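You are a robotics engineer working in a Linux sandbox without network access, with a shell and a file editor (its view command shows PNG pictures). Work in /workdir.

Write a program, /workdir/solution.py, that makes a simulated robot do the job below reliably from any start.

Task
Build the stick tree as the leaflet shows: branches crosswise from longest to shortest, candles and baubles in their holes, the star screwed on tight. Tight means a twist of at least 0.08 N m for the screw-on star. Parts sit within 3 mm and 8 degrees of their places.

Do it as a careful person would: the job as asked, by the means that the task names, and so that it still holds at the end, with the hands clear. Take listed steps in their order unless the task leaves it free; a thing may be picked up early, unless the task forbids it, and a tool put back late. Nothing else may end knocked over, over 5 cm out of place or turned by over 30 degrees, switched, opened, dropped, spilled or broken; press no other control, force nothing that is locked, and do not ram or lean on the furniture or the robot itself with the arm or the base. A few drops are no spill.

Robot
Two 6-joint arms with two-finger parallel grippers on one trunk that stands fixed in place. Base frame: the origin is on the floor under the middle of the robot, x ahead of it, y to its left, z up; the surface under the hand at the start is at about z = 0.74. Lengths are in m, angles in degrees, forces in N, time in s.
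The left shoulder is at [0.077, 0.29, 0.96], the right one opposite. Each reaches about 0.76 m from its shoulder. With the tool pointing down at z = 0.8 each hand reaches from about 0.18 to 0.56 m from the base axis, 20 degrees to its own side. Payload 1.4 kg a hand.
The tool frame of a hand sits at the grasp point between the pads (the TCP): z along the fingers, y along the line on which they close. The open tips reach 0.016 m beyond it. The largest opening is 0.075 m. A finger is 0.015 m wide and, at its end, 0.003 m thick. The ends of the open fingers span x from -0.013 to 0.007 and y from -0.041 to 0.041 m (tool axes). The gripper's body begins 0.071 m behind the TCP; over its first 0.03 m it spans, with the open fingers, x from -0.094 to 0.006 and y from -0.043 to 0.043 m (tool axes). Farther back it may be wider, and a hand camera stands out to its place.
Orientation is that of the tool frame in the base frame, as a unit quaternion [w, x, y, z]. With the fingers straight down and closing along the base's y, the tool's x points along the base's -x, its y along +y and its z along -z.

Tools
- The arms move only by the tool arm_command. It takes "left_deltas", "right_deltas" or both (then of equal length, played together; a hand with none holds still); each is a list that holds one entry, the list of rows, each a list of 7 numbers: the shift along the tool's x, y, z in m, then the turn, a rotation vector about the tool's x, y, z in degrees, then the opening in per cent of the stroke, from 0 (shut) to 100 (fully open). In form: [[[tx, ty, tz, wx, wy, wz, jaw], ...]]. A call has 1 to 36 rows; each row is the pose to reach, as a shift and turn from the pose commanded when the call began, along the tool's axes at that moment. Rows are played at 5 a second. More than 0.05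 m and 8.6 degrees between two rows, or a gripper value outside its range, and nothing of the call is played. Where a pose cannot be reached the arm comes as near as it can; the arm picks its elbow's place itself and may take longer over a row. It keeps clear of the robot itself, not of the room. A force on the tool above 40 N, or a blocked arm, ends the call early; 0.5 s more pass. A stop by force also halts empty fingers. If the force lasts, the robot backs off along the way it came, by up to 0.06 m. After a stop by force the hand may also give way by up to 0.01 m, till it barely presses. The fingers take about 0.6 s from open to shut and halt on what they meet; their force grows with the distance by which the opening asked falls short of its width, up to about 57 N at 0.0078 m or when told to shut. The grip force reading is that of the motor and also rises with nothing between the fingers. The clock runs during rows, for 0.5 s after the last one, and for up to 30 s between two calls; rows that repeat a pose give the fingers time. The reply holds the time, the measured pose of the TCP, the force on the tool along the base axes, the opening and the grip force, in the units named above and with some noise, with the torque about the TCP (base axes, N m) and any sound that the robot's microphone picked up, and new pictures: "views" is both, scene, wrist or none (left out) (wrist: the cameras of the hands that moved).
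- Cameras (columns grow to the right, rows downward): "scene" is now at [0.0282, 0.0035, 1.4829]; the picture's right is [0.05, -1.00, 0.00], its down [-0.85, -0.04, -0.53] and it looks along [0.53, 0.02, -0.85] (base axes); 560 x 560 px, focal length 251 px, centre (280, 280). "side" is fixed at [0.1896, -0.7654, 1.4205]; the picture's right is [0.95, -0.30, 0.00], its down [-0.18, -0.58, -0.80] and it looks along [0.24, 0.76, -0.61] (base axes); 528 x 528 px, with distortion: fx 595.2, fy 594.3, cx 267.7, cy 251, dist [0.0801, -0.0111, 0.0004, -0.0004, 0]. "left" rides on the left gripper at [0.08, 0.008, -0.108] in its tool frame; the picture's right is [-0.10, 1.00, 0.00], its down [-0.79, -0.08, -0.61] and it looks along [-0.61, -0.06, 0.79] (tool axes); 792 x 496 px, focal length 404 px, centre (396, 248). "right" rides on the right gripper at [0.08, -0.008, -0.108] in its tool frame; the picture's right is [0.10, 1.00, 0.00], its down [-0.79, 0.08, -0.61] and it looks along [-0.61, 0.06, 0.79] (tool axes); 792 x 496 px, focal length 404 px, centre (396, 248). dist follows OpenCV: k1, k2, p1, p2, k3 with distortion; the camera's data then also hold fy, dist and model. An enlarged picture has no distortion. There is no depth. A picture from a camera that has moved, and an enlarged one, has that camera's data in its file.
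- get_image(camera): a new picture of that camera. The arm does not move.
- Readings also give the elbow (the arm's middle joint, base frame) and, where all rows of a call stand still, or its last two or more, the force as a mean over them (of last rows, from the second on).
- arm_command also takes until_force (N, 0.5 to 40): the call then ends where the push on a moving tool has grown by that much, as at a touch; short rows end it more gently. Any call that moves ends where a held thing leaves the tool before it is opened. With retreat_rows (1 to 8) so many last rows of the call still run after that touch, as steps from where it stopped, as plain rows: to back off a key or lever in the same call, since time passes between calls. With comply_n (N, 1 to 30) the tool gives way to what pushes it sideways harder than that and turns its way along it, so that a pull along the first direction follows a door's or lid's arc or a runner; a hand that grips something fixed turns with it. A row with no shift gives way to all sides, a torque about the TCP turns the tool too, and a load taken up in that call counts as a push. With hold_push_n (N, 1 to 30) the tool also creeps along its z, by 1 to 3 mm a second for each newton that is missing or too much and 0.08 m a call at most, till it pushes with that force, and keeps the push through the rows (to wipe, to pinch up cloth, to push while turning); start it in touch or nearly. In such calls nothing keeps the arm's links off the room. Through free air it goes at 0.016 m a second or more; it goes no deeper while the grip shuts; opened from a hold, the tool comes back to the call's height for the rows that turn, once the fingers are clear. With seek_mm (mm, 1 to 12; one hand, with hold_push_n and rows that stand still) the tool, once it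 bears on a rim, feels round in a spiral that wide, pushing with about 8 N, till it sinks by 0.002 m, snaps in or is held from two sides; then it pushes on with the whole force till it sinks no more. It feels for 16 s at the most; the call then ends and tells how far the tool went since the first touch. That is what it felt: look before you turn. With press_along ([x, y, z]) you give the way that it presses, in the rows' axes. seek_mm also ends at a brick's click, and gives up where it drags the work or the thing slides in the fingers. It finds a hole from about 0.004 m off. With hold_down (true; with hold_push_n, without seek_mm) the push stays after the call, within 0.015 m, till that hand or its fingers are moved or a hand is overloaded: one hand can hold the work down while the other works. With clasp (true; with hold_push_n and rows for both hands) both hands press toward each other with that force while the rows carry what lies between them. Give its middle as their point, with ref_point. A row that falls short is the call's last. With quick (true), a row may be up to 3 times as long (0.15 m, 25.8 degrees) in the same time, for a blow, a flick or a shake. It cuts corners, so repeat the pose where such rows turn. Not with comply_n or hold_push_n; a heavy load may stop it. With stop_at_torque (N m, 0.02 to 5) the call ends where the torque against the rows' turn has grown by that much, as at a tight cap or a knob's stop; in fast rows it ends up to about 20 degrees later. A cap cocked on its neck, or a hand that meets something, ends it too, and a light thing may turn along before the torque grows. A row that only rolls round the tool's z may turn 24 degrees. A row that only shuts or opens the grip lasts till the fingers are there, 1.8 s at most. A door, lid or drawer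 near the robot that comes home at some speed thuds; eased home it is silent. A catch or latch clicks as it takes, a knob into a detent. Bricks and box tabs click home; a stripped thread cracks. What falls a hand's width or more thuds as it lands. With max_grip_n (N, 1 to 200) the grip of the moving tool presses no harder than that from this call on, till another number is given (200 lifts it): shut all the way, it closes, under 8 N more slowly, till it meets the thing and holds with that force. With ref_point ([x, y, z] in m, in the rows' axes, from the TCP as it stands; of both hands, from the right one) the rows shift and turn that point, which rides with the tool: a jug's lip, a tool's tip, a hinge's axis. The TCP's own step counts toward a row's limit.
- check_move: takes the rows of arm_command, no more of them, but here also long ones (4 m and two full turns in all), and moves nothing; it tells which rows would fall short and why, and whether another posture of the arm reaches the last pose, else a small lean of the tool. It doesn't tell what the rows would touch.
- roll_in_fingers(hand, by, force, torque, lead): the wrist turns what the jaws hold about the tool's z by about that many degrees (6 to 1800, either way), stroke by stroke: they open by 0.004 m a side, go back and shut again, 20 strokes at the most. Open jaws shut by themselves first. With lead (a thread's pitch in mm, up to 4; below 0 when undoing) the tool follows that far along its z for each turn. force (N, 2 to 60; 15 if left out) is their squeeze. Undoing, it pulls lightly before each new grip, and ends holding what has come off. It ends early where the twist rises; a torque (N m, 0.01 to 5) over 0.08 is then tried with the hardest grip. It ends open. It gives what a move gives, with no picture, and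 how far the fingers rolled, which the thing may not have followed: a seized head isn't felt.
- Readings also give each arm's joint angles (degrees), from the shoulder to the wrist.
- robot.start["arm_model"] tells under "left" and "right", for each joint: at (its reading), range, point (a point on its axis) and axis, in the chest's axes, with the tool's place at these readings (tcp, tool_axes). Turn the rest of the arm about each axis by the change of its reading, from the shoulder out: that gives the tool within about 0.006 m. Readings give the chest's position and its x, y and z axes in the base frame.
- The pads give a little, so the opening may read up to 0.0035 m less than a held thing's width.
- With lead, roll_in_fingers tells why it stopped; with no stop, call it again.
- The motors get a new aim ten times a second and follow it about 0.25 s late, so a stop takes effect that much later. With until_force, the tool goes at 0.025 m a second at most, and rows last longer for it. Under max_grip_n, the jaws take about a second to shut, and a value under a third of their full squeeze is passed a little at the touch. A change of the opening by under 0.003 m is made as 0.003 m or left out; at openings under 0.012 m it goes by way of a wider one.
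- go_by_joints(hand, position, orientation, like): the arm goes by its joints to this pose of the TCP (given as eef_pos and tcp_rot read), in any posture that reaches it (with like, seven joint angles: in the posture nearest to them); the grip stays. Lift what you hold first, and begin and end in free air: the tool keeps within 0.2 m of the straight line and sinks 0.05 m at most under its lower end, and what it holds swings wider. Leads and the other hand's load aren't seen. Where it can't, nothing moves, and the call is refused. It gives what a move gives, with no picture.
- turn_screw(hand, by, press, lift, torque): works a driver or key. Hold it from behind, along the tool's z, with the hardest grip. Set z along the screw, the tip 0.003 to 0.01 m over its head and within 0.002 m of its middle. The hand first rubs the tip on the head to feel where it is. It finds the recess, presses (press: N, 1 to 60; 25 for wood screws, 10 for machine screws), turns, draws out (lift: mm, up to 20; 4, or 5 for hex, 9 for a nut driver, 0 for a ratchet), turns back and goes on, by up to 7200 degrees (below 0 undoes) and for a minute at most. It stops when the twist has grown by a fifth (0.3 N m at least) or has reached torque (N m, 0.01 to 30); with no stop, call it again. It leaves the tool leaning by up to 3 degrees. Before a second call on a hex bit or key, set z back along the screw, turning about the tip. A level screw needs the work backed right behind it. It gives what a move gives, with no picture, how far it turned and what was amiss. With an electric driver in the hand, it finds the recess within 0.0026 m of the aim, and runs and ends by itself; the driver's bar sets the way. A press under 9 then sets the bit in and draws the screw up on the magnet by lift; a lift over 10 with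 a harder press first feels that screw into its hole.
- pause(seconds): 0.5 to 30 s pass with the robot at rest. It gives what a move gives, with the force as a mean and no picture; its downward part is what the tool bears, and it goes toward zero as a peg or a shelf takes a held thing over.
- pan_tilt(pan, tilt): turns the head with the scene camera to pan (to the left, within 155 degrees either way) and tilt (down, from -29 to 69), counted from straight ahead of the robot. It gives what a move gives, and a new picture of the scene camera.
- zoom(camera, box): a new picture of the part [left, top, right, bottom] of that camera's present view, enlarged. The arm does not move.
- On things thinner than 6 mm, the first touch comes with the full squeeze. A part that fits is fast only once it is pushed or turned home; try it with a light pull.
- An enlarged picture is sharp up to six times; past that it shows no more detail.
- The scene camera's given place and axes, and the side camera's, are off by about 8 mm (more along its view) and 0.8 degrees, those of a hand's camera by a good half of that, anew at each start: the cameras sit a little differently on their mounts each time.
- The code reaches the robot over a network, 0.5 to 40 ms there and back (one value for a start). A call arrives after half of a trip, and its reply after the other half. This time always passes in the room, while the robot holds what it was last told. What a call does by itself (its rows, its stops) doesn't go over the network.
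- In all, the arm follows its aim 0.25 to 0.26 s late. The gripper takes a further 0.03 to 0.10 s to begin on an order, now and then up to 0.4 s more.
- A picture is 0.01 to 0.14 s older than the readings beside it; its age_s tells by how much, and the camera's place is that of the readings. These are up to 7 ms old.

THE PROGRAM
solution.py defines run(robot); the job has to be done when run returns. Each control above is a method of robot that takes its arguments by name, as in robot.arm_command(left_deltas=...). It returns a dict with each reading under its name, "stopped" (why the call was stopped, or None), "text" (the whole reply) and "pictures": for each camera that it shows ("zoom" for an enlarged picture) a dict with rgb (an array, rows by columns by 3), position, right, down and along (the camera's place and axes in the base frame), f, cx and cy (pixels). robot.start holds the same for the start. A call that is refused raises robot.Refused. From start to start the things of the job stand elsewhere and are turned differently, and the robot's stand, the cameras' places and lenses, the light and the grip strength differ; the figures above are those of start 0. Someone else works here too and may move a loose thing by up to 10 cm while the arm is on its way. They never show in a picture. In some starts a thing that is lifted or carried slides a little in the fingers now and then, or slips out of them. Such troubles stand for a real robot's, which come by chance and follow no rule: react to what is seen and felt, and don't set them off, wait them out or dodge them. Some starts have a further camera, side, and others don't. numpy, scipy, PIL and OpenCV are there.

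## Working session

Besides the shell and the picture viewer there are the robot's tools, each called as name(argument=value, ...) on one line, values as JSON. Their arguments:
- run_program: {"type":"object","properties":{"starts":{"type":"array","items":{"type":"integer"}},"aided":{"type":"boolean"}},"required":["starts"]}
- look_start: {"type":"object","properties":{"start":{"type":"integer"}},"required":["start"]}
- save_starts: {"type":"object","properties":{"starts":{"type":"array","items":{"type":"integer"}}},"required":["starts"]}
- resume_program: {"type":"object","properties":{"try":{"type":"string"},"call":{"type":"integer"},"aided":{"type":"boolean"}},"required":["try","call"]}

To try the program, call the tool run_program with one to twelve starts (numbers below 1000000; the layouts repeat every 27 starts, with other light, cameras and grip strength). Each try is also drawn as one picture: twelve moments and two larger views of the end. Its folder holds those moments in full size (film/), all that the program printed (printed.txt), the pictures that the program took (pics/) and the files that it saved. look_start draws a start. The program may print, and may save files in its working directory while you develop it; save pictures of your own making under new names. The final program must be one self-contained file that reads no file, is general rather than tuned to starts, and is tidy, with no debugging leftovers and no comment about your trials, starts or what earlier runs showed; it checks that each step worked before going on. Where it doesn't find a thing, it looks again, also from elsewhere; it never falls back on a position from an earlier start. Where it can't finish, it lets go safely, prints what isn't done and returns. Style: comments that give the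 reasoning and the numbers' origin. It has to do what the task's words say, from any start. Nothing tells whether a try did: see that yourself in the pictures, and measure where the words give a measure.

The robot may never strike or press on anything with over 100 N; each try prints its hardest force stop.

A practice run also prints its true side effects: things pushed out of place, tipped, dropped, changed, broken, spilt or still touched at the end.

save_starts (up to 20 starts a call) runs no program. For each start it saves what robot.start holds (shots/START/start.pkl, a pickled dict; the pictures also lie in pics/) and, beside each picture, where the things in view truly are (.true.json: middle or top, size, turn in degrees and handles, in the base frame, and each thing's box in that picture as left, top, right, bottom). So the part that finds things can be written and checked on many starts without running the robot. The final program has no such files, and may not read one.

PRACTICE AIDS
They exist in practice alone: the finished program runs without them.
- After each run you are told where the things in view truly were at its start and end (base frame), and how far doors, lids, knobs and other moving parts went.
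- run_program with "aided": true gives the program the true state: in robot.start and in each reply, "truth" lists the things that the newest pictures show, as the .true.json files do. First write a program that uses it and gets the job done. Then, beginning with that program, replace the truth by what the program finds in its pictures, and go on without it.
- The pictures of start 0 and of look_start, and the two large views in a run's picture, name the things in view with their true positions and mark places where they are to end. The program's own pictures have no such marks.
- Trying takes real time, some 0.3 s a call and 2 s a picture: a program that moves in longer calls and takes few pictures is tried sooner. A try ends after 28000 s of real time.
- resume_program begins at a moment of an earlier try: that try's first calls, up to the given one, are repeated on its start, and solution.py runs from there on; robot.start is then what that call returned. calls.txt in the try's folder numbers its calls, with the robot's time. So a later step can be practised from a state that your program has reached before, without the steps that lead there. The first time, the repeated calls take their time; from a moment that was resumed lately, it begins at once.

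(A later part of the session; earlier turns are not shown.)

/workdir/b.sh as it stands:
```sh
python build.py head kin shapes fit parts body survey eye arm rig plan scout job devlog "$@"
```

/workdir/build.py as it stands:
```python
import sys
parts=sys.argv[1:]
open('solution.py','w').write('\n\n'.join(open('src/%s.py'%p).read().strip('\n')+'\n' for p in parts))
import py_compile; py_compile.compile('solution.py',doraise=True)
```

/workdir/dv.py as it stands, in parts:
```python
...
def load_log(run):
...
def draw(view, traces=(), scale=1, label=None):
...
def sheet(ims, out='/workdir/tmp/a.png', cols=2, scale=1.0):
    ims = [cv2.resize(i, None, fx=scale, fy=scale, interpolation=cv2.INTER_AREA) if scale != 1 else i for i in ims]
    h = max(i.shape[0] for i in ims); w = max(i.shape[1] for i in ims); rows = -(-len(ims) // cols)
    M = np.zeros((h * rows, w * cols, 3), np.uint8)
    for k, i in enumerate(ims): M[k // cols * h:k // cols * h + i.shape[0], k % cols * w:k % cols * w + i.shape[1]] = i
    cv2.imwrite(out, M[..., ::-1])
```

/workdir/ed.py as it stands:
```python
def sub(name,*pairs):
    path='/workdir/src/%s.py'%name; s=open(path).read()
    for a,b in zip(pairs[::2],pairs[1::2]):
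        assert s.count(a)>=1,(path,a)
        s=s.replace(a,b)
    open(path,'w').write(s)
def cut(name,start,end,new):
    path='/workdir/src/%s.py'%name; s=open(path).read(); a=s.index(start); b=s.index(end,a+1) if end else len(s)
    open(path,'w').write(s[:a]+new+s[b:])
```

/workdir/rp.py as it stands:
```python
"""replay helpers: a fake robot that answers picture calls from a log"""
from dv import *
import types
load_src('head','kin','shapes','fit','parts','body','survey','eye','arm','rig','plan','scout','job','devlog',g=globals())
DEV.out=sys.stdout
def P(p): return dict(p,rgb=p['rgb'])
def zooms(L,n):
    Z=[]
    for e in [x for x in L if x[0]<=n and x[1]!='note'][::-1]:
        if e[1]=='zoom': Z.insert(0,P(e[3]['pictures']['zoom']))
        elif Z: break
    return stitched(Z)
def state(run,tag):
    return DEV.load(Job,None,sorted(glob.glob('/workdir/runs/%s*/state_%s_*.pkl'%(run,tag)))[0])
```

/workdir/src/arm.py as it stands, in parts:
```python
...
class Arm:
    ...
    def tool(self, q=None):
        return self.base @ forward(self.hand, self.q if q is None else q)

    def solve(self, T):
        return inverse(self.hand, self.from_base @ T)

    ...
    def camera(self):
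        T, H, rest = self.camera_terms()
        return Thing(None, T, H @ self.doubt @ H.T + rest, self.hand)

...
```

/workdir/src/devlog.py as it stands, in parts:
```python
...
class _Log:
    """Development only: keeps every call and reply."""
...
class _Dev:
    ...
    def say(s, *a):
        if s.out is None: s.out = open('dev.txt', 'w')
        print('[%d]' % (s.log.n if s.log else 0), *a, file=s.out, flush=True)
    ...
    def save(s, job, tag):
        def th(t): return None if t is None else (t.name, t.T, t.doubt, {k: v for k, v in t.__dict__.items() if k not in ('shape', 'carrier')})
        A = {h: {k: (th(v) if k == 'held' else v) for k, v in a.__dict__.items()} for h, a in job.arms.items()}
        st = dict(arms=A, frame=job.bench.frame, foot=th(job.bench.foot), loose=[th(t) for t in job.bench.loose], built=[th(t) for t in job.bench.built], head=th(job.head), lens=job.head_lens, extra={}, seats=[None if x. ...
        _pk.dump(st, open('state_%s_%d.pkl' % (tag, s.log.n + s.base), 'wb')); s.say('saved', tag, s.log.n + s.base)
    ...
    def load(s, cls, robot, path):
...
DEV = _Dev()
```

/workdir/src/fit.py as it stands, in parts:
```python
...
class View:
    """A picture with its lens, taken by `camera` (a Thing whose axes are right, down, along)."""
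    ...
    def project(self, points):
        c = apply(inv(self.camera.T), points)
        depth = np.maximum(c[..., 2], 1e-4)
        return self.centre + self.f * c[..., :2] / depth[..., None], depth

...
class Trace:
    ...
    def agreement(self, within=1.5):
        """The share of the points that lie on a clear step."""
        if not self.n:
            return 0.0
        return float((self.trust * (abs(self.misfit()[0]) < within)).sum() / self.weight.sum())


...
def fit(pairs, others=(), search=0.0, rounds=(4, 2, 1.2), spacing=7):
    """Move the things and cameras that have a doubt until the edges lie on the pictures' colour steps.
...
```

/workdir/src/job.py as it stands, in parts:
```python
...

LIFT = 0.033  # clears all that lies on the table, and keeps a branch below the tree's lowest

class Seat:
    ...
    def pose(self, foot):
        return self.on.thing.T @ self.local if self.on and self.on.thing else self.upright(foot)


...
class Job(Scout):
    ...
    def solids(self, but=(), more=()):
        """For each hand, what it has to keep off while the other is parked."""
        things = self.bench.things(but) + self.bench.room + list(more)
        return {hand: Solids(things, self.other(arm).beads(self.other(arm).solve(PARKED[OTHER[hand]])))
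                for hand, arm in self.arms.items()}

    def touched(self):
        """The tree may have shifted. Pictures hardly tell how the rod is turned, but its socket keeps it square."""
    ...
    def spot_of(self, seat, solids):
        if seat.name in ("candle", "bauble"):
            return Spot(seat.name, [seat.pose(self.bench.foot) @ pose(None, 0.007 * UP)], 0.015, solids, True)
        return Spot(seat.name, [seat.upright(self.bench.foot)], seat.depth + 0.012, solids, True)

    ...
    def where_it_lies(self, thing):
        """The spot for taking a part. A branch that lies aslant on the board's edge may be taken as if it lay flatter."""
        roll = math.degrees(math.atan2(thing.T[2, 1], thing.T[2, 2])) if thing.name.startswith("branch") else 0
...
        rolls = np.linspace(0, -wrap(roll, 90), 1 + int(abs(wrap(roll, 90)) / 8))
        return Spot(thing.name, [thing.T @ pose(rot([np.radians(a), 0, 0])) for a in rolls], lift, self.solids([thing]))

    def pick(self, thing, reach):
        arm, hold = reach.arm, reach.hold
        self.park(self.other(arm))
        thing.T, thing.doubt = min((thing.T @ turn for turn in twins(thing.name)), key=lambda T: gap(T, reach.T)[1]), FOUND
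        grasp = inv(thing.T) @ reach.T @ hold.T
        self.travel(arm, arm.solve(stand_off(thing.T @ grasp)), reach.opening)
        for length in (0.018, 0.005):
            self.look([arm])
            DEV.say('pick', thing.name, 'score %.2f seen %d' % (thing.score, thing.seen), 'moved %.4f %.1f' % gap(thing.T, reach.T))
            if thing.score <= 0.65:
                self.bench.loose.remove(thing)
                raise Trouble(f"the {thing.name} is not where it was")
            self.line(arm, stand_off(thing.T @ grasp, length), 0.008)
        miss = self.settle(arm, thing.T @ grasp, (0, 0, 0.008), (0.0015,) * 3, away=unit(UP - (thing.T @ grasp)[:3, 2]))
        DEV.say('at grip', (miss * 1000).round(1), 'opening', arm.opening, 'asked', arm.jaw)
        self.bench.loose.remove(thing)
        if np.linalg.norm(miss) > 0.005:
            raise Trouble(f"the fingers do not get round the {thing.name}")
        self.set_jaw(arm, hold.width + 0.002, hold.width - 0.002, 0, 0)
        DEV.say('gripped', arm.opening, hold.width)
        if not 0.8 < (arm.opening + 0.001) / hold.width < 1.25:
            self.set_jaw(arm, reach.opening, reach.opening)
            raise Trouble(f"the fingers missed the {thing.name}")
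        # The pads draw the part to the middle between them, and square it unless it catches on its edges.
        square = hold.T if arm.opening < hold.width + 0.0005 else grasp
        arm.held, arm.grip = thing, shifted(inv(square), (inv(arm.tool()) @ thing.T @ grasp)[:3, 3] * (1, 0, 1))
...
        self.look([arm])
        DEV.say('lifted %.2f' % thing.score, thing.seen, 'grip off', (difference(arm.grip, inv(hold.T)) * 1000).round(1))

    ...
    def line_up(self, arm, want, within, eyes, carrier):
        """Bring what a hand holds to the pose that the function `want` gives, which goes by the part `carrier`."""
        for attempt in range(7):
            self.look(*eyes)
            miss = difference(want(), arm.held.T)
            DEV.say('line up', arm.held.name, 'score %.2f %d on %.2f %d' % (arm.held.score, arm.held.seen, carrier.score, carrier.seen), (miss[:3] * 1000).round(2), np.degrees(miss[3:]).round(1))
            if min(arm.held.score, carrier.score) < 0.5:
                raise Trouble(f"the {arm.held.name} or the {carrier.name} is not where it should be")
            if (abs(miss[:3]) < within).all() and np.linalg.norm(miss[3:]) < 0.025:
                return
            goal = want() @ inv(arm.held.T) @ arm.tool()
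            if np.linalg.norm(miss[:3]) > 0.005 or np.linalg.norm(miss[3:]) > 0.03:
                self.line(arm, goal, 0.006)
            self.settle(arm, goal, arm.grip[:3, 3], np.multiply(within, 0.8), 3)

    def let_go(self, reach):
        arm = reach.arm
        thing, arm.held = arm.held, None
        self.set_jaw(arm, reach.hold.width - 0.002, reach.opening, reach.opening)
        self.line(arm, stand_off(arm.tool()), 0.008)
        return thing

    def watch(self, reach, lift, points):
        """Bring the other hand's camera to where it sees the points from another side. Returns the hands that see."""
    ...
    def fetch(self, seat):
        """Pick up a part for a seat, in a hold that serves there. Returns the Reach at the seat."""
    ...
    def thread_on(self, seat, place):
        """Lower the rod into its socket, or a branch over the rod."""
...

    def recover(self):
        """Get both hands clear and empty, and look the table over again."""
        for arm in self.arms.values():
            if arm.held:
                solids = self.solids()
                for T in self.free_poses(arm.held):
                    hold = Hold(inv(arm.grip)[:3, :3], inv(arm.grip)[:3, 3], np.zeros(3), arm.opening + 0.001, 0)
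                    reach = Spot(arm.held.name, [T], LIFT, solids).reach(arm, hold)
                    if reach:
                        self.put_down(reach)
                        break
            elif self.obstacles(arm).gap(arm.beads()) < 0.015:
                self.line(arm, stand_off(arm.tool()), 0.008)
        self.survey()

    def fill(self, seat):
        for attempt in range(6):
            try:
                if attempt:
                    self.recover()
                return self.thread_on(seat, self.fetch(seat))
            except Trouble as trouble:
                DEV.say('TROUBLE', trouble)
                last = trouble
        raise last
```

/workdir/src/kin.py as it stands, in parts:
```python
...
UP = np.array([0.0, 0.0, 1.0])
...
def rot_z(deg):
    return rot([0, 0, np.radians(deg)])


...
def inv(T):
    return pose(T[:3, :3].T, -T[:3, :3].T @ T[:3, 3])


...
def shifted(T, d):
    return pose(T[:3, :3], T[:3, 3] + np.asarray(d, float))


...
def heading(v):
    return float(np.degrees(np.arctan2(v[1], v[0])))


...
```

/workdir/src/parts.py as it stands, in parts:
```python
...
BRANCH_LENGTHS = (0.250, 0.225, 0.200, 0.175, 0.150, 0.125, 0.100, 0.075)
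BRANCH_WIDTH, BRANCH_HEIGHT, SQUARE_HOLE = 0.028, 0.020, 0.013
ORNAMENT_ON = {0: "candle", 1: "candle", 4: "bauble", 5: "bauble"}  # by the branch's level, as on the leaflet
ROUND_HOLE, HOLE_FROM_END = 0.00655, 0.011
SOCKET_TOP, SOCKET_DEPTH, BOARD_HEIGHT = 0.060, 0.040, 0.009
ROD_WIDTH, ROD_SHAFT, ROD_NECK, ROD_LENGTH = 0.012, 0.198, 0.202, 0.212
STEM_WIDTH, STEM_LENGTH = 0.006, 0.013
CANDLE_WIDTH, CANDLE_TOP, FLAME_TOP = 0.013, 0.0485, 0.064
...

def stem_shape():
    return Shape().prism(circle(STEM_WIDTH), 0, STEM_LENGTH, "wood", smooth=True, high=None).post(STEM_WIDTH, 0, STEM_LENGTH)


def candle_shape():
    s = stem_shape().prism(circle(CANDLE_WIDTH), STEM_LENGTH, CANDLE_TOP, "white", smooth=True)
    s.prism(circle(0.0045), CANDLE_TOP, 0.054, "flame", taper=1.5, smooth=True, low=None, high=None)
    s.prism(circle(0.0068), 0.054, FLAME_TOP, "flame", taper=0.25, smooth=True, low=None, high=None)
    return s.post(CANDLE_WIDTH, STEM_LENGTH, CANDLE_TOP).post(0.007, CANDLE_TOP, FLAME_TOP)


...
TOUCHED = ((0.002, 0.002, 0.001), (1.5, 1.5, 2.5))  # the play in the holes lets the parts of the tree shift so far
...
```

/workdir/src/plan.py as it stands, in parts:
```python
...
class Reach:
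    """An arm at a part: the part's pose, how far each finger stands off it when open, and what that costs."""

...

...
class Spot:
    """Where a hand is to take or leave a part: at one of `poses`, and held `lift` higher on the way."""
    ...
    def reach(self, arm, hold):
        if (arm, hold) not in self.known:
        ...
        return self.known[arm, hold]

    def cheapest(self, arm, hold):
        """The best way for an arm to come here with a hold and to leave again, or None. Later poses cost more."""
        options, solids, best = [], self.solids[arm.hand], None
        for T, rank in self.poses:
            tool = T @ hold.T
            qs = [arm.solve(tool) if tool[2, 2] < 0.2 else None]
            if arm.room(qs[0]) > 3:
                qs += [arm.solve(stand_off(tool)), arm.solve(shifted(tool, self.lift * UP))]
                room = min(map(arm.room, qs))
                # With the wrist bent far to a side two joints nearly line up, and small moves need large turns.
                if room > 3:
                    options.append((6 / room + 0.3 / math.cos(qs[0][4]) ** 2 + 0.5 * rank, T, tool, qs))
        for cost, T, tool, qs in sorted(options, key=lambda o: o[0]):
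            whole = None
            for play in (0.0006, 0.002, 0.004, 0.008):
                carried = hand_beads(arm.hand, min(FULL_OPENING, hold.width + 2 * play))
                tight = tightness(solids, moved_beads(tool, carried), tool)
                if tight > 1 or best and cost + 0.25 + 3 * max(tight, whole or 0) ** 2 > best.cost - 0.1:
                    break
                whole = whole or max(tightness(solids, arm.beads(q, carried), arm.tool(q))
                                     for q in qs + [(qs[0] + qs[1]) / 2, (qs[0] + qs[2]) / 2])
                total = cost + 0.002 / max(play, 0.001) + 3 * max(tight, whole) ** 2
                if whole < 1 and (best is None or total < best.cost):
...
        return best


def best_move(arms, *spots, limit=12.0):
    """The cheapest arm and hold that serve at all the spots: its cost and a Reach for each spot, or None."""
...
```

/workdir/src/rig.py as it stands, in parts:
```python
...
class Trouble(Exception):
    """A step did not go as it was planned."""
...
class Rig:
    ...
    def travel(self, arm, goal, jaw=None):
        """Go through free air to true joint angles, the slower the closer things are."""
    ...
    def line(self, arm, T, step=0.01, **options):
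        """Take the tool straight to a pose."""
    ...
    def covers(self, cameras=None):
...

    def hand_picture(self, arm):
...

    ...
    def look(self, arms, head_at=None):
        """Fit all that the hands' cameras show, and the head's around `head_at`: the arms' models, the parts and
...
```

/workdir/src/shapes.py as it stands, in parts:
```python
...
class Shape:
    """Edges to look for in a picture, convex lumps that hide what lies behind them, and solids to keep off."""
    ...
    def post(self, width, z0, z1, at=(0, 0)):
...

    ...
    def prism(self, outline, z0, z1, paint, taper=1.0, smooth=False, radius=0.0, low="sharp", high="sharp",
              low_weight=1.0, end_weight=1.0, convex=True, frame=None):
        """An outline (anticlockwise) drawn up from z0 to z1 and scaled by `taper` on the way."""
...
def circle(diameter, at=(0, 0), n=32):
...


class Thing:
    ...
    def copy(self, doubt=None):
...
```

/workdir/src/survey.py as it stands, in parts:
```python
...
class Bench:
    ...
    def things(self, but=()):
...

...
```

run_program(starts=[0,18,4,12], aided=true)

```text
start 0: the program ran to its end; ended at 415 s after 264 calls; force stops 0; side effects: none; picture: runs/015_start0/film.png
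truly, at the start (base frame, m): square trunk rod middle [0.574, 0.075, 0.855], turned -90.0 degrees; tree branch middle [0.449, 0.262, 0.759], turned -90.0 degrees; tree branch middle [0.509, -0.262, 0.759], turned -90.0 degrees; tree branch middle [0.394, -0.296, 0.759], turned 101.0 degrees; tree branch middle [0.505, 0.351, 0.759], turned -88.0 degrees; tree branch middle [0.308, 0.357, 0.759], turned -131.0 degrees; tree branch middle [0.41, -0.091, 0.759], turned 5.0 degrees; tree branch middle [0.3, -0.312, 0.759], turned -50.0 degrees; tree branch middle [0.282, -0.012, 0.759], turned -54.0 degrees; wooden candle middle [0.572, 0.165, 0.783], turned -90.0 degrees; wooden candle middle [0.572, -0.165, 0.783], turned -90.0 degrees; wooden candle middle [0.572, 0.22, 0.783], turned -90.0 degrees; wooden candle middle [0.572, -0.22, 0.783], turned -90.0 degrees; wooden bauble middle [0.593, -0.043, 0.764], turned -40.0 degrees; wooden bauble middle [0.603, -0.222, 0.755], turned 79.0 degrees; wooden bauble middle [0.4, 0.227, 0.764], turned 155.0 degrees
truly, at the end (base frame, m): square trunk rod middle [0.448, 0.0, 0.875], turned -90.0 degrees; tree branch middle [0.448, 0.0, 0.819], turned -90.0 degrees; tree branch middle [0.448, 0.0, 0.839], turned 180.0 degrees; tree branch middle [0.448, 0.0, 0.859], turned 90.0 degrees; tree branch middle [0.448, 0.0, 0.879], turned 180.0 degrees; tree branch middle [0.449, 0.001, 0.899], turned -90.0 degrees; tree branch middle [0.41, -0.091, 0.759], turned 5.0 degrees; tree branch middle [0.3, -0.312, 0.759], turned -50.0 degrees; tree branch middle [0.282, -0.012, 0.759], turned -54.0 degrees; wooden candle middle [0.572, 0.165, 0.783], turned -90.0 degrees; wooden candle middle [0.572, -0.165, 0.783], turned -90.0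 degrees; wooden candle middle [0.572, 0.22, 0.783], turned -90.0 degrees; wooden candle middle [0.572, -0.22, 0.783], turned -90.0 degrees; wooden bauble middle [0.593, -0.043, 0.764], turned -40.0 degrees; wooden bauble middle [0.603, -0.222, 0.755], turned 79.0 degrees; wooden bauble middle [0.471, -0.366, 0.764], turned -106.0 degrees
FAILED no way to bring the branch 6 within reach

start 18: the program ran to its end; ended at 563 s after 364 calls; force stops 0; side effects: none; picture: runs/015_start18/film.png
truly, at the start (base frame, m): square trunk rod middle [0.624, 0.025, 0.855], turned -90.0 degrees; tree branch middle [0.499, 0.212, 0.759], turned -90.0 degrees; tree branch middle [0.559, -0.312, 0.759], turned -90.0 degrees; tree branch middle [0.439, -0.312, 0.759], turned -90.0 degrees; tree branch middle [0.559, 0.212, 0.759], turned -90.0 degrees; tree branch middle [0.36, 0.05, 0.759], turned 131.0 degrees; tree branch middle [0.331, -0.172, 0.759], turned 123.0 degrees; tree branch middle [0.346, -0.295, 0.759], turned 7.0 degrees; tree branch middle [0.388, 0.176, 0.759], turned -57.0 degrees; wooden candle middle [0.622, 0.115, 0.783], turned -90.0 degrees; wooden candle middle [0.622, -0.215, 0.783], turned -90.0 degrees; wooden candle middle [0.622, 0.17, 0.783], turned -90.0 degrees; wooden candle middle [0.622, -0.27, 0.783], turned -90.0 degrees; wooden bauble middle [0.45, 0.085, 0.764], turned -122.0 degrees; wooden bauble middle [0.611, -0.18, 0.764], turned 83.0 degrees; wooden bauble middle [0.418, 0.322, 0.764], turned 50.0 degrees
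truly, at the end (base frame, m): square trunk rod middle [0.499, -0.05, 0.875], turned -90.0 degrees; tree branch middle [0.499, -0.05, 0.819], turned -90.0 degrees; tree branch middle [0.499, -0.05, 0.839], turned 0.0 degrees; tree branch middle [0.498, -0.05, 0.859], turned 90.0 degrees; tree branch middle [0.498, -0.051, 0.879], turned 0.0 degrees; tree branch middle [0.498, -0.051, 0.899], turned 90.0 degrees; tree branch middle [0.498, -0.051, 0.919], turned -180.0 degrees; tree branch middle [0.498, -0.051, 0.939], turned 90.0 degrees; tree branch middle [0.498, -0.051, 0.959], turned 0.0 degrees; wooden candle middle [0.622, 0.115, 0.783], turned -90.0 degrees; wooden candle middle [0.622, -0.215, 0.783], turned -90.0 degrees; wooden candle middle [0.622, 0.17, 0.783], turned -90.0 degrees; wooden candle middle [0.622, -0.27, 0.783], turned -90.0 degrees; wooden bauble middle [0.45, 0.085, 0.764], turned -122.0 degrees; wooden bauble middle [0.611, -0.18, 0.764], turned 83.0 degrees; wooden bauble middle [0.418, 0.322, 0.764], turned 50.0 degrees

start 4: the program ran to its end; ended at 494 s after 308 calls; force stops 0; side effects: none; picture: runs/015_start4/film.png
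truly, at the start (base frame, m): square trunk rod middle [0.574, 0.125, 0.855], turned -90.0 degrees; tree branch middle [0.449, 0.312, 0.759], turned -90.0 degrees; tree branch middle [0.525, -0.16, 0.759], turned 83.0 degrees; tree branch middle [0.433, -0.21, 0.759], turned -107.0 degrees; tree branch middle [0.366, 0.369, 0.759], turned 77.0 degrees; tree branch middle [0.29, 0.124, 0.759], turned -54.0 degrees; tree branch middle [0.313, -0.149, 0.759], turned -88.0 degrees; tree branch middle [0.264, -0.014, 0.755], turned -85.0 degrees; tree branch middle [0.485, 0.138, 0.759], turned -178.0 degrees; wooden candle middle [0.572, 0.215, 0.783], turned -90.0 degrees; wooden candle middle [0.572, -0.115, 0.783], turned -90.0 degrees; wooden candle middle [0.572, 0.27, 0.783], turned -90.0 degrees; wooden candle middle [0.572, -0.17, 0.783], turned -90.0 degrees; wooden bauble middle [0.501, 0.2, 0.764], turned -147.0 degrees; wooden bauble middle [0.604, -0.163, 0.755], turned 72.0 degrees; wooden bauble middle [0.547, 0.167, 0.764], turned -171.0 degrees
truly, at the end (base frame, m): square trunk rod middle [0.45, 0.05, 0.875], turned -90.0 degrees; tree branch middle [0.45, 0.05, 0.819], turned -90.0 degrees; tree branch middle [0.45, 0.05, 0.839], turned 0.0 degrees; tree branch middle [0.45, 0.05, 0.859], turned -90.0 degrees; tree branch middle [0.45, 0.05, 0.879], turned 0.0 degrees; tree branch middle [0.449, 0.05, 0.899], turned -90.0 degrees; tree branch middle [0.449, 0.049, 0.919], turned 180.0 degrees; tree branch middle [0.449, 0.05, 0.939], turned -90.0 degrees; tree branch middle [0.485, 0.138, 0.759], turned -178.0 degrees; wooden candle middle [0.572, 0.215, 0.783], turned -90.0 degrees; wooden candle middle [0.572, -0.115, 0.783], turned -90.0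 degrees; wooden candle middle [0.572, 0.27, 0.783], turned -90.0 degrees; wooden candle middle [0.572, -0.17, 0.783], turned -90.0 degrees; wooden bauble middle [0.502, 0.2, 0.764], turned -147.0 degrees; wooden bauble middle [0.604, -0.163, 0.755], turned 72.0 degrees; wooden bauble middle [0.548, 0.167, 0.764], turned -171.0 degrees
FAILED no way to bring the branch 8 within reach

start 12: the program ran to its end; ended at 529 s after 330 calls; force stops 0; side effects: none; picture: runs/015_start12/film.png
truly, at the start (base frame, m): square trunk rod middle [0.574, 0.075, 0.855], turned -90.0 degrees; tree branch middle [0.314, 0.001, 0.759], turned 77.0 degrees; tree branch middle [0.509, -0.262, 0.759], turned -90.0 degrees; tree branch middle [0.389, -0.262, 0.759], turned -90.0 degrees; tree branch middle [0.474, 0.391, 0.759], turned 74.0 degrees; tree branch middle [0.33, 0.223, 0.759], turned -118.0 degrees; tree branch middle [0.282, -0.309, 0.759], turned 59.0 degrees; tree branch middle [0.304, -0.188, 0.759], turned -159.0 degrees; tree branch middle [0.546, 0.409, 0.757], turned -80.0 degrees; wooden candle middle [0.572, 0.165, 0.783], turned -90.0 degrees; wooden candle middle [0.572, -0.165, 0.783], turned -90.0 degrees; wooden candle middle [0.572, 0.22, 0.783], turned -90.0 degrees; wooden candle middle [0.572, -0.22, 0.783], turned -90.0 degrees; wooden bauble middle [0.363, 0.382, 0.764], turned -115.0 degrees; wooden bauble middle [0.445, -0.115, 0.764], turned 172.0 degrees; wooden bauble middle [0.532, 0.029, 0.764], turned 145.0 degrees
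truly, at the end (base frame, m): square trunk rod middle [0.448, 0.0, 0.875], turned -91.0 degrees; tree branch middle [0.449, -0.001, 0.819], turned 90.0 degrees; tree branch middle [0.448, 0.0, 0.839], turned 180.0 degrees; tree branch middle [0.448, 0.0, 0.859], turned -90.0 degrees; tree branch middle [0.448, 0.0, 0.879], turned 0.0 degrees; tree branch middle [0.448, 0.0, 0.899], turned -90.0 degrees; tree branch middle [0.448, 0.0, 0.919], turned -1.0 degrees; tree branch middle [0.448, 0.0, 0.939], turned 89.0 degrees; tree branch middle [0.448, -0.001, 0.959], turned 179.0 degrees; wooden candle middle [0.572, 0.165, 0.783], turned -90.0 degrees; wooden candle middle [0.572, -0.165, 0.783], turned -90.0 degrees; wooden candle middle [0.572, 0.22, 0.783], turned -90.0 degrees; wooden candle middle [0.572, -0.22, 0.783], turned -90.0 degrees; wooden bauble middle [0.363, 0.382, 0.764], turned -115.0 degrees; wooden bauble middle [0.445, -0.115, 0.764], turned 172.0 degrees; wooden bauble middle [0.532, 0.029, 0.764], turned 145.0 degrees
```

```bash
cd /workdir
ls runs/015_start12/ runs/015_start18 | grep tree; tail -3 runs/015_start12/dev.txt | cut -c1-700
python - <<'EOF'
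from ed import *
sub('job','LIFT = 0.045  # clears the rod\'s holder and all that lies on the table','LIFT = 0.033  # clears all that lies on the table, and keeps a branch below the tree\'s lowest',
'self.line(arm, shifted(arm.tool(), LIFT * UP), 0.007)','self.line(arm, shifted(arm.tool(), reach.lift * UP), 0.007)',
'for a in rolls], LIFT, self.solids([thing]))','for a in rolls], lift, self.solids([thing]))',
'''        rolls = np.linspace(0, -wrap''','''        lift = LIFT + (0.012 if thing.name == "rod" else 0)
        rolls = np.linspace(0, -wrap''')
sub('plan','def __init__(self, arm, hold, T, play, cost):\n        self.arm, self.hold, self.T, self.play, self.cost = arm, hold, T, play, cost',
'def __init__(self, arm, hold, T, lift, play, cost):\n        self.arm, self.hold, self.T, self.lift, self.play, self.cost = arm, hold, T, lift, play, cost',
'best = Reach(arm, hold, T, play, total)','best = Reach(arm, hold, T, self.lift, play, total)')
EOF
cat > src/x6.py <<'EOF'
def run(robot):
    robot = DEV.log = _Log(robot)
    job = DEV.load(Job, robot, '/workdir/runs/015_start12/state_tree_330.pkl')
    seat = job.seats[11]
    place = job.fetch(seat); arm = place.arm; foot = job.bench.foot
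    def over(h):
        T = seat.pose(foot)
        return shifted(T @ pose(rot_z(heading(T[:3, :3].T @ place.T[:3, 0]))), h * UP)
    job.travel(arm, arm.solve(over(0.028) @ inv(arm.grip)))
    mouth = over(0.013)[:3, 3]
    eyes = job.watch(place, 0.02, [mouth + h * UP for h in (0.001, 0.008, 0.03)]), None
    job.line_up(arm, lambda: over(0.018), (0.001, 0.001, 0.002), eyes, seat.on.thing)
    for a in eyes[0]:
        v = View(job.hand_picture(a), a.camera()); u, w = v.project(mouth + 0.003 * UP)[0]
        robot.zoom(camera=a.hand, box=[int(u - 66), int(w - 41), int(u + 66), int(w + 41)])
    DEV.say('place', place.T, place.hold.T, place.play)
    DEV.save(job, 'hover')
EOF
sh b.sh x6
```

```text
state_tree_330.pkl
state_tree_364.pkl
[327] travel right 12 rows, miss [0.1 0.5 0.6] [ 0.25  0.02  0.12  0.15 -0.24 -0.25] None
[330] survey [('bauble', [0.42, -0.38, 0.749]), ('bauble', [0.438, -0.115, 0.749]), ('bauble', [0.525, 0.029, 0.749]), ('bauble', [0.356, 0.385, 0.749]), ('candle', [0.563, -0.165, 0.751]), ('candle', [0.563, -0.221, 0.751]), ('candle', [0.565, 0.22, 0.751]), ('candle', [0.565, 0.165, 0.751])] missing ['star']
[330] saved tree 330
```

resume_program(try="015_start12", call=330, aided=true)

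```text
start 12: the program ran to its end; ended at 559 s after 22 calls; force stops 0; side effects: tree candle2 is still touched; picture: runs/016_start12/film.png
truly, at the start (base frame, m): square trunk rod middle [0.574, 0.075, 0.855], turned -90.0 degrees; tree branch middle [0.314, 0.001, 0.759], turned 77.0 degrees; tree branch middle [0.509, -0.262, 0.759], turned -90.0 degrees; tree branch middle [0.389, -0.262, 0.759], turned -90.0 degrees; tree branch middle [0.474, 0.391, 0.759], turned 74.0 degrees; tree branch middle [0.33, 0.223, 0.759], turned -118.0 degrees; tree branch middle [0.282, -0.309, 0.759], turned 59.0 degrees; tree branch middle [0.304, -0.188, 0.759], turned -159.0 degrees; tree branch middle [0.546, 0.409, 0.757], turned -80.0 degrees; wooden candle middle [0.572, 0.165, 0.783], turned -90.0 degrees; wooden candle middle [0.572, -0.165, 0.783], turned -90.0 degrees; wooden candle middle [0.572, 0.22, 0.783], turned -90.0 degrees; wooden candle middle [0.572, -0.22, 0.783], turned -90.0 degrees; wooden bauble middle [0.363, 0.382, 0.764], turned -115.0 degrees; wooden bauble middle [0.445, -0.115, 0.764], turned 172.0 degrees; wooden bauble middle [0.532, 0.029, 0.764], turned 145.0 degrees
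truly, at the end (base frame, m): square trunk rod middle [0.448, 0.0, 0.875], turned -91.0 degrees; tree branch middle [0.449, -0.001, 0.819], turned 90.0 degrees; tree branch middle [0.448, 0.0, 0.839], turned 180.0 degrees; tree branch middle [0.448, 0.0, 0.859], turned -90.0 degrees; tree branch middle [0.448, 0.0, 0.879], turned 0.0 degrees; tree branch middle [0.448, 0.0, 0.899], turned -90.0 degrees; tree branch middle [0.448, 0.0, 0.919], turned -1.0 degrees; tree branch middle [0.448, 0.0, 0.939], turned 89.0 degrees; tree branch middle [0.448, -0.001, 0.959], turned 179.0 degrees; wooden candle middle [0.572, 0.165, 0.783], turned -90.0 degrees; wooden candle middle [0.572, -0.165, 0.783], turned -90.0 degrees; wooden candle middle [0.449, 0.114, 0.867], turned -167.0 degrees; wooden candle middle [0.572, -0.22, 0.783], turned -90.0 degrees; wooden bauble middle [0.363, 0.382, 0.764], turned -115.0 degrees; wooden bauble middle [0.445, -0.115, 0.764], turned 172.0 degrees; wooden bauble middle [0.532, 0.029, 0.764], turned 145.0 degrees
```

```bash
cd /workdir && cut -c1-170 runs/016_start12/dev.txt | grep -v settle; python - <<'EOF'
from dv import *
L=[e for e in load_log('016_start12') if e[1]!='note']
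ims=[list(e[3]['pictures'].values())[0]['rgb'] for e in L[-4:]]
sheet(ims,cols=2,scale=0.75)
print(L[-1][3]['pictures']['zoom']['f'], ims[-1].shape)
EOF
```

```text
[0] fetch candle left cost 2.4 play 0.008 0.008
[1] travel left 15 rows, miss [-0.3 -0.9  0.3] [-0.09  0.03  0.27  0.45 -0.04  0.1 ] None
[2] pick candle score 0.84 seen 45 moved 0.0007 0.8
[4] pick candle score 0.91 seen 51 moved 0.0006 2.2
[6] at grip [-0.3 -1.1  0. ] opening 0.0291 asked 0.028999999999999998
[7] gripped 0.0118 0.013
[9]    held candle 0.84 None [  0.4  -0.4  -0.2   2.9 -18.5  -2.5]
[9] lifted 0.81 42 grip off [ -0.7  -0.4   0.4   4.3 -12.6  -3.6]
[10] travel left 12 rows, miss [ 1.5 -0.5  2.2] [ 0.05 -0.14  0.21 -0.12 -0.12  0.31] candle
[11] travel right 29 rows, miss [0.2 1.5 0.3] [-0.04  0.12  0.3   0.12  0.35  0.06] None
[13]    held candle 0.89 None [-0.1  0.1  0.3 -3.4  5.8  4.5]
[13] line up candle score 0.84 62 on 1.00 102 [ -0.27   0.5  -12.67] [-0.4  0.2  0.2]
[18]    held candle 0.91 None [ -0.3  -0.    0.9   1.9 -11.6   0.2]
[18] line up candle score 0.84 60 on 0.99 105 [-0.56 -0.03 -1.41] [0.8 0.  0. ]
[22] place [[ 0.      0.9999  0.0113  0.4415]
 [-1.      0.     -0.0003  0.1136]
 [-0.0003 -0.0113  0.9999  0.8229]
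 [ 0.      0.      0.      1.    ]] [[-0.766   0.      0.6428 -0.006 ]
 [ 0.      1.      0.      0.    ]
 [-0.6428  0.     -0.766   0.0401]
 [ 0.      0.      0.      1.    ]] 0.008
[22] saved hover 352
2426.4 (496, 792, 3)
```

View /workdir/tmp/a.png

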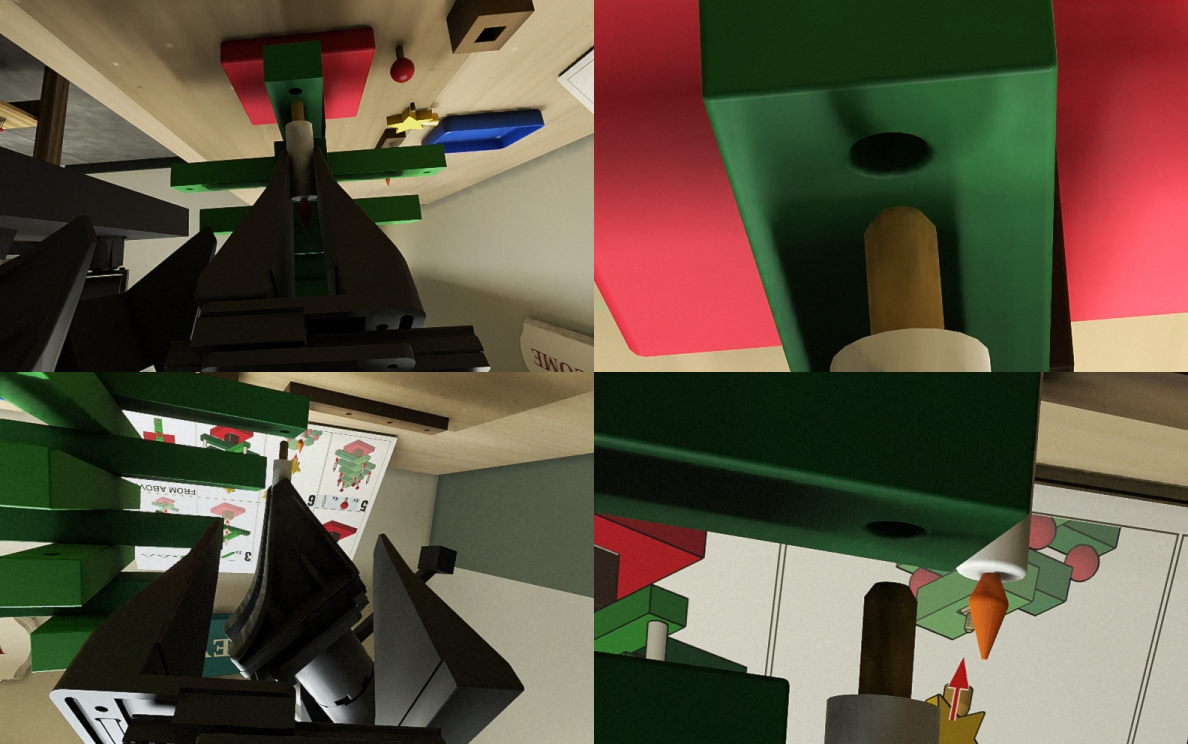

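```bash
cd /workdir
python - <<'EOF'
from ed import *
cut('parts','def stem_shape','def candle_shape','''def stem_shape():
    s = Shape().prism(circle(STEM_WIDTH), CHAMFER, STEM_LENGTH, "wood", smooth=True, low=None, high=None)
    s.prism(circle(0.6 * STEM_WIDTH), 0, CHAMFER, "wood", taper=1 / 0.6, smooth=True, high=None)
    return s.post(STEM_WIDTH, 0, STEM_LENGTH)


''')
sub('parts','STEM_WIDTH, STEM_LENGTH = 0.006, 0.013','STEM_WIDTH, STEM_LENGTH, CHAMFER = 0.006, 0.013, 0.0013')
EOF
cat > t33.py <<'EOF'
from rp import *
job=state('016_start12','hover'); L=[e for e in load_log('016_start12') if e[1]!='note']
arm=job.arms['left']; held=arm.held; held.T=arm.tool()@arm.grip
ims=[]; views=[]
for e in L[-4:]:
    h=e[2]['camera']; views.append(View(P(list(e[3]['pictures'].values())[0]),job.arms[h].camera().copy()))
br=job.seats[1].thing
held.doubt=(0.001,2); br.doubt=(0.001,1)
tr=fit([(v,t) for v in views for t in (held,br)],job.bench.things()+job.covers(),0.001,(4,2,1.2),7)
print([round(t.agreement(),2) for t in tr],[t.n for t in tr])
print((held.p-job.seats[11].pose(job.bench.foot)[:3,3])*1000)
sheet([draw(v,tr,1) for v in views[1::2]]+[draw(v,tr,3)[150:646,780:1572] for v in views[::2]],cols=2,scale=0.8)
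EOF
python t33.py
```

```text
[0.87, 1.0, 0.84, 0.85, 1.0, 0.97, 0.98, 0.87] [39, 49, 84, 116, 19, 56, 76, 73]
[ 0.5523  0.023  18.9416]
```

View /workdir/tmp/a.png

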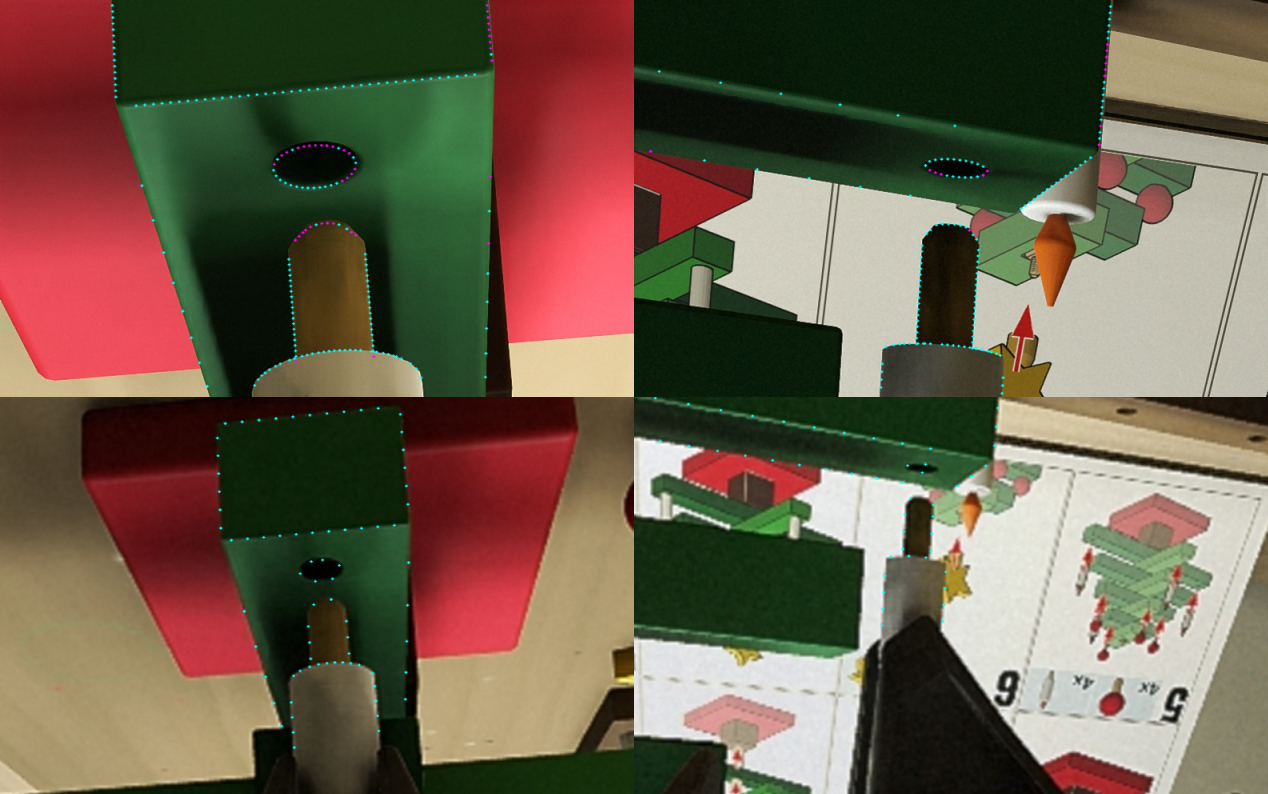

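```bash
cd /workdir && cat > /tmp/e3.py <<'EOF'
import sys; sys.path.insert(0,'/workdir')
from ed import *
sub('parts','0.020, 0.013\nORN','0.020, 0.013\nORN','ROUND_HOLE, HOLE_FROM_END = 0.00655','ROUND_HOLE, HOLE_FROM_END = 0.0067',
'circle(0.6 * STEM_WIDTH), 0, CHAMFER, "wood", taper=1 / 0.6','circle(STEM_WIDTH / 1.5), 0, CHAMFER, "wood", taper=1.5')
sub('job','return Spot(seat.name, [seat.pose(self.bench.foot) @ pose(None, 0.007 * UP)], 0.015, solids, True)',
'return Spot(seat.name, [seat.pose(self.bench.foot) @ pose(None, h * UP) for h in (0.003, 0.007)], 0.018, solids, True)',
'np.linalg.norm(miss[3:]) < 0.025:','np.linalg.norm(miss[3:]) < 0.03:',
'''    def recover(self):''','''    def stick_in(self, place, carrier, local):
        """Set an ornament's stem into a hole; `local` is its pose there in the frame of the part `carrier`."""
        arm, thing = place.arm, place.arm.held
        turn = pose(rot_z(heading((carrier.T @ local)[:3, :3].T @ place.T[:3, 0])))
        release = (inv(carrier.T @ local) @ place.T)[2, 3]

        def over(height):
            return carrier.T @ local @ pose(None, height * UP) @ turn

        self.travel(arm, arm.solve(over(STEM_LENGTH + 0.012) @ inv(arm.grip)))
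        eyes = self.watch(place, 0.02, [over(STEM_LENGTH + h)[:3, 3] for h in (0.001, 0.008, 0.02)]), None
        for attempt in range(8):
            # The stem's chamfer finds the hole from 1.3 mm off. In one short step from there it has no time to stray.
            self.line_up(arm, lambda: over(STEM_LENGTH + 0.0035), (0.0006, 0.0006, 0.0015), eyes, carrier)
            self.line(arm, over(STEM_LENGTH - 0.0045) @ inv(arm.grip), free=False)
            self.touched()
            self.look(*eyes)
            tip = (inv(over(0)) @ thing.T)[:3, 3]
            DEV.say('tip', (tip * 1000).round(1), 'scores %.2f %.2f' % (thing.score, carrier.score), 'carrier', (carrier.T[2, :2] * 1000).round(), heading(carrier.T[:, 0]))
            if min(thing.score, carrier.score) > 0.5 and tip[2] < STEM_LENGTH - 0.002 and np.linalg.norm(tip[:2]) < 0.0012:
                break
            self.line(arm, shifted(arm.tool(), 0.011 * UP), 0.006, free=False)
            self.touched()
        else:
            raise Trouble(f"the {thing.name} does not find its hole")
        self.line(arm, over(release) @ inv(arm.grip), 0.004, free=False)
        self.let_go(place)
        self.touched()
        thing.T, thing.doubt = over(0), TOUCHED
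        return thing, eyes

    def decorate(self, seat, place):
        seat.thing, eyes = self.stick_in(place, seat.on.thing, seat.local)
        self.bench.built.append(seat.thing)
        self.look(*eyes)
        DEV.say('left', seat.name, '%.2f %d' % (seat.thing.score, seat.thing.seen), ((inv(seat.pose(self.bench.foot)) @ seat.thing.T)[:3, 3] * 1000).round(1), 'tilt', seat.thing.T[:2, 2].round(3))

    def recover(self):''',
'return self.thread_on(seat, self.fetch(seat))','''step = self.decorate if seat.name in ("candle", "bauble") else self.thread_on
                return step(seat, self.fetch(seat))''')
EOF
python /tmp/e3.py && cat > src/x6.py <<'EOF'
def run(robot):
    robot = DEV.log = _Log(robot)
    job = DEV.load(Job, robot, '/workdir/runs/015_start12/state_tree_330.pkl')
    for i in (11, 10, 12, 9, 15, 14, 16):
        try:
            job.fill(job.seats[i])
            DEV.save(job, 'seat%d' % i)
        except Trouble as trouble:
            print('FAILED', i, trouble)
EOF
sh b.sh x6 && cat > t34.py <<'EOF'
from rp import *
import time
job=state(sys.argv[1],'tree')
for i in range(9,17):
    seat=job.seats[i]; things=[t for t in job.bench.loose if t.name==seat.name]; t0=time.time()
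    goal=job.spot_of(seat,job.solids(things)); m=best_move(job.arms.values(),goal)
    print(i,seat.name,seat.pose(job.bench.foot)[:3,3].round(3),m and ('%.1f'%m[0],m[1].arm.hand,m[1].play,(m[1].T@m[1].hold.T)[:3,2].round(2)),[ (lambda m:m and round(m[0],1))(best_move(job.arms.values(),goal,job.where_it_lies(t))) for t in things],'%.1f s'%(time.time()-t0))
EOF
python t34.py 015_start12; python t34.py 015_start18
```

```text
9 candle [ 0.543 -0.001  0.836] ('5.0', 'right', 0.0006, array([-0.07,  0.86, -0.5 ])) [6.1, 6.1, 6.4, 6.4] 0.5 s
10 candle [0.34  0.001 0.836] ('1.4', 'left', 0.008, array([ 0.64, -0.01, -0.77])) [2.1, 2.1, 2.1, 2.1] 0.3 s
11 candle [0.441 0.114 0.816] ('1.7', 'left', 0.008, array([-0.01, -0.64, -0.77])) [5.2, 5.2, 2.5, 2.5] 0.8 s
12 candle [ 0.441 -0.114  0.816] ('1.6', 'right', 0.008, array([-0.01,  0.64, -0.77])) [2.3, 2.3, 4.9, 4.9] 0.8 s
13 bauble [ 0.492 -0.     0.916] None [None, None, None, None] 0.2 s
14 bauble [0.389 0.001 0.916] ('1.2', 'left', 0.008, array([ 0.64, -0.02, -0.76])) [2.1, None, 7.9, 2.1] 0.6 s
15 bauble [0.441 0.064 0.896] ('1.3', 'left', 0.008, array([-0.  , -0.64, -0.77])) [None, None, 10.1, 2.2] 0.4 s
16 bauble [ 0.441 -0.064  0.896] ('1.4', 'right', 0.008, array([ 0.01,  0.64, -0.77])) [2.2, None, None, None] 0.4 s
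9 candle [ 0.593 -0.062  0.835] ('5.4', 'right', 0.0006, array([ 0.08,  0.81, -0.59])) [6.1, 6.1, None, None] 0.4 s
10 candle [ 0.39  -0.058  0.835] ('1.7', 'right', 0.008, array([ 0.86,  0.17, -0.49])) [2.6, 2.6, 2.8, 2.8] 0.5 s
11 candle [0.492 0.058 0.817] ('1.6', 'left', 0.008, array([ 0.01, -0.64, -0.77])) [4.9, 4.9, 2.4, 2.4] 0.8 s
12 candle [ 0.492 -0.17   0.817] ('1.8', 'right', 0.008, array([ 0.01,  0.64, -0.77])) [2.6, 2.6, 7.2, 7.2] 0.8 s
13 bauble [ 0.542 -0.056  0.917] None [None, None, None, None] 0.2 s
14 bauble [ 0.439 -0.056  0.916] ('1.1', 'right', 0.008, array([ 0.65,  0.  , -0.76])) [4.4, 2.2, 2.1, None] 0.7 s
15 bauble [0.491 0.008 0.896] ('1.6', 'left', 0.008, array([ 0.  , -0.65, -0.76])) [None, 2.5, None, None] 0.4 s
16 bauble [ 0.491 -0.12   0.896] ('1.5', 'right', 0.008, array([ 0.  ,  0.64, -0.77])) [4.6, 3.0, 2.5, None] 0.4 s
```

resume_program(try="015_start12", call=330, aided=true)

```text
start 12: the program ran to its end; ended at 834 s after 222 calls; force stops 0; side effects: none; picture: runs/017_start12/film.png
truly, at the start (base frame, m): square trunk rod middle [0.574, 0.075, 0.855], turned -90.0 degrees; tree branch middle [0.314, 0.001, 0.759], turned 77.0 degrees; tree branch middle [0.509, -0.262, 0.759], turned -90.0 degrees; tree branch middle [0.389, -0.262, 0.759], turned -90.0 degrees; tree branch middle [0.474, 0.391, 0.759], turned 74.0 degrees; tree branch middle [0.33, 0.223, 0.759], turned -118.0 degrees; tree branch middle [0.282, -0.309, 0.759], turned 59.0 degrees; tree branch middle [0.304, -0.188, 0.759], turned -159.0 degrees; tree branch middle [0.546, 0.409, 0.757], turned -80.0 degrees; wooden candle middle [0.572, 0.165, 0.783], turned -90.0 degrees; wooden candle middle [0.572, -0.165, 0.783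], turned -90.0 degrees; wooden candle middle [0.572, 0.22, 0.783], turned -90.0 degrees; wooden candle middle [0.572, -0.22, 0.783], turned -90.0 degrees; wooden bauble middle [0.363, 0.382, 0.764], turned -115.0 degrees; wooden bauble middle [0.445, -0.115, 0.764], turned 172.0 degrees; wooden bauble middle [0.532, 0.029, 0.764], turned 145.0 degrees
truly, at the end (base frame, m): square trunk rod middle [0.446, -0.001, 0.875], turned -90.0 degrees; tree branch middle [0.448, -0.001, 0.819], turned 89.0 degrees; tree branch middle [0.447, 0.0, 0.839], turned 180.0 degrees; tree branch middle [0.447, -0.001, 0.859], turned -90.0 degrees; tree branch middle [0.446, -0.001, 0.879], turned 0.0 degrees; tree branch middle [0.446, 0.0, 0.899], turned -92.0 degrees; tree branch middle [0.445, 0.0, 0.919], turned 0.0 degrees; tree branch middle [0.445, 0.0, 0.939], turned 89.0 degrees; tree branch middle [0.445, 0.0, 0.959], turned -180.0 degrees; wooden candle middle [0.548, -0.001, 0.868], turned -165.0 degrees; wooden candle middle [0.346, 0.0, 0.868], turned -107.0 degrees; wooden candle middle [0.45, 0.113, 0.848], turned -166.0 degrees; wooden candle middle [0.445, -0.115, 0.848], turned -16.0 degrees; wooden bauble middle [0.448, 0.064, 0.911], turned -171.0 degrees; wooden bauble middle [0.445, -0.115, 0.764], turned 172.0 degrees; wooden bauble middle [0.532, 0.029, 0.764], turned 145.0 degrees
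FAILED 16 no way to bring the bauble within reach
```

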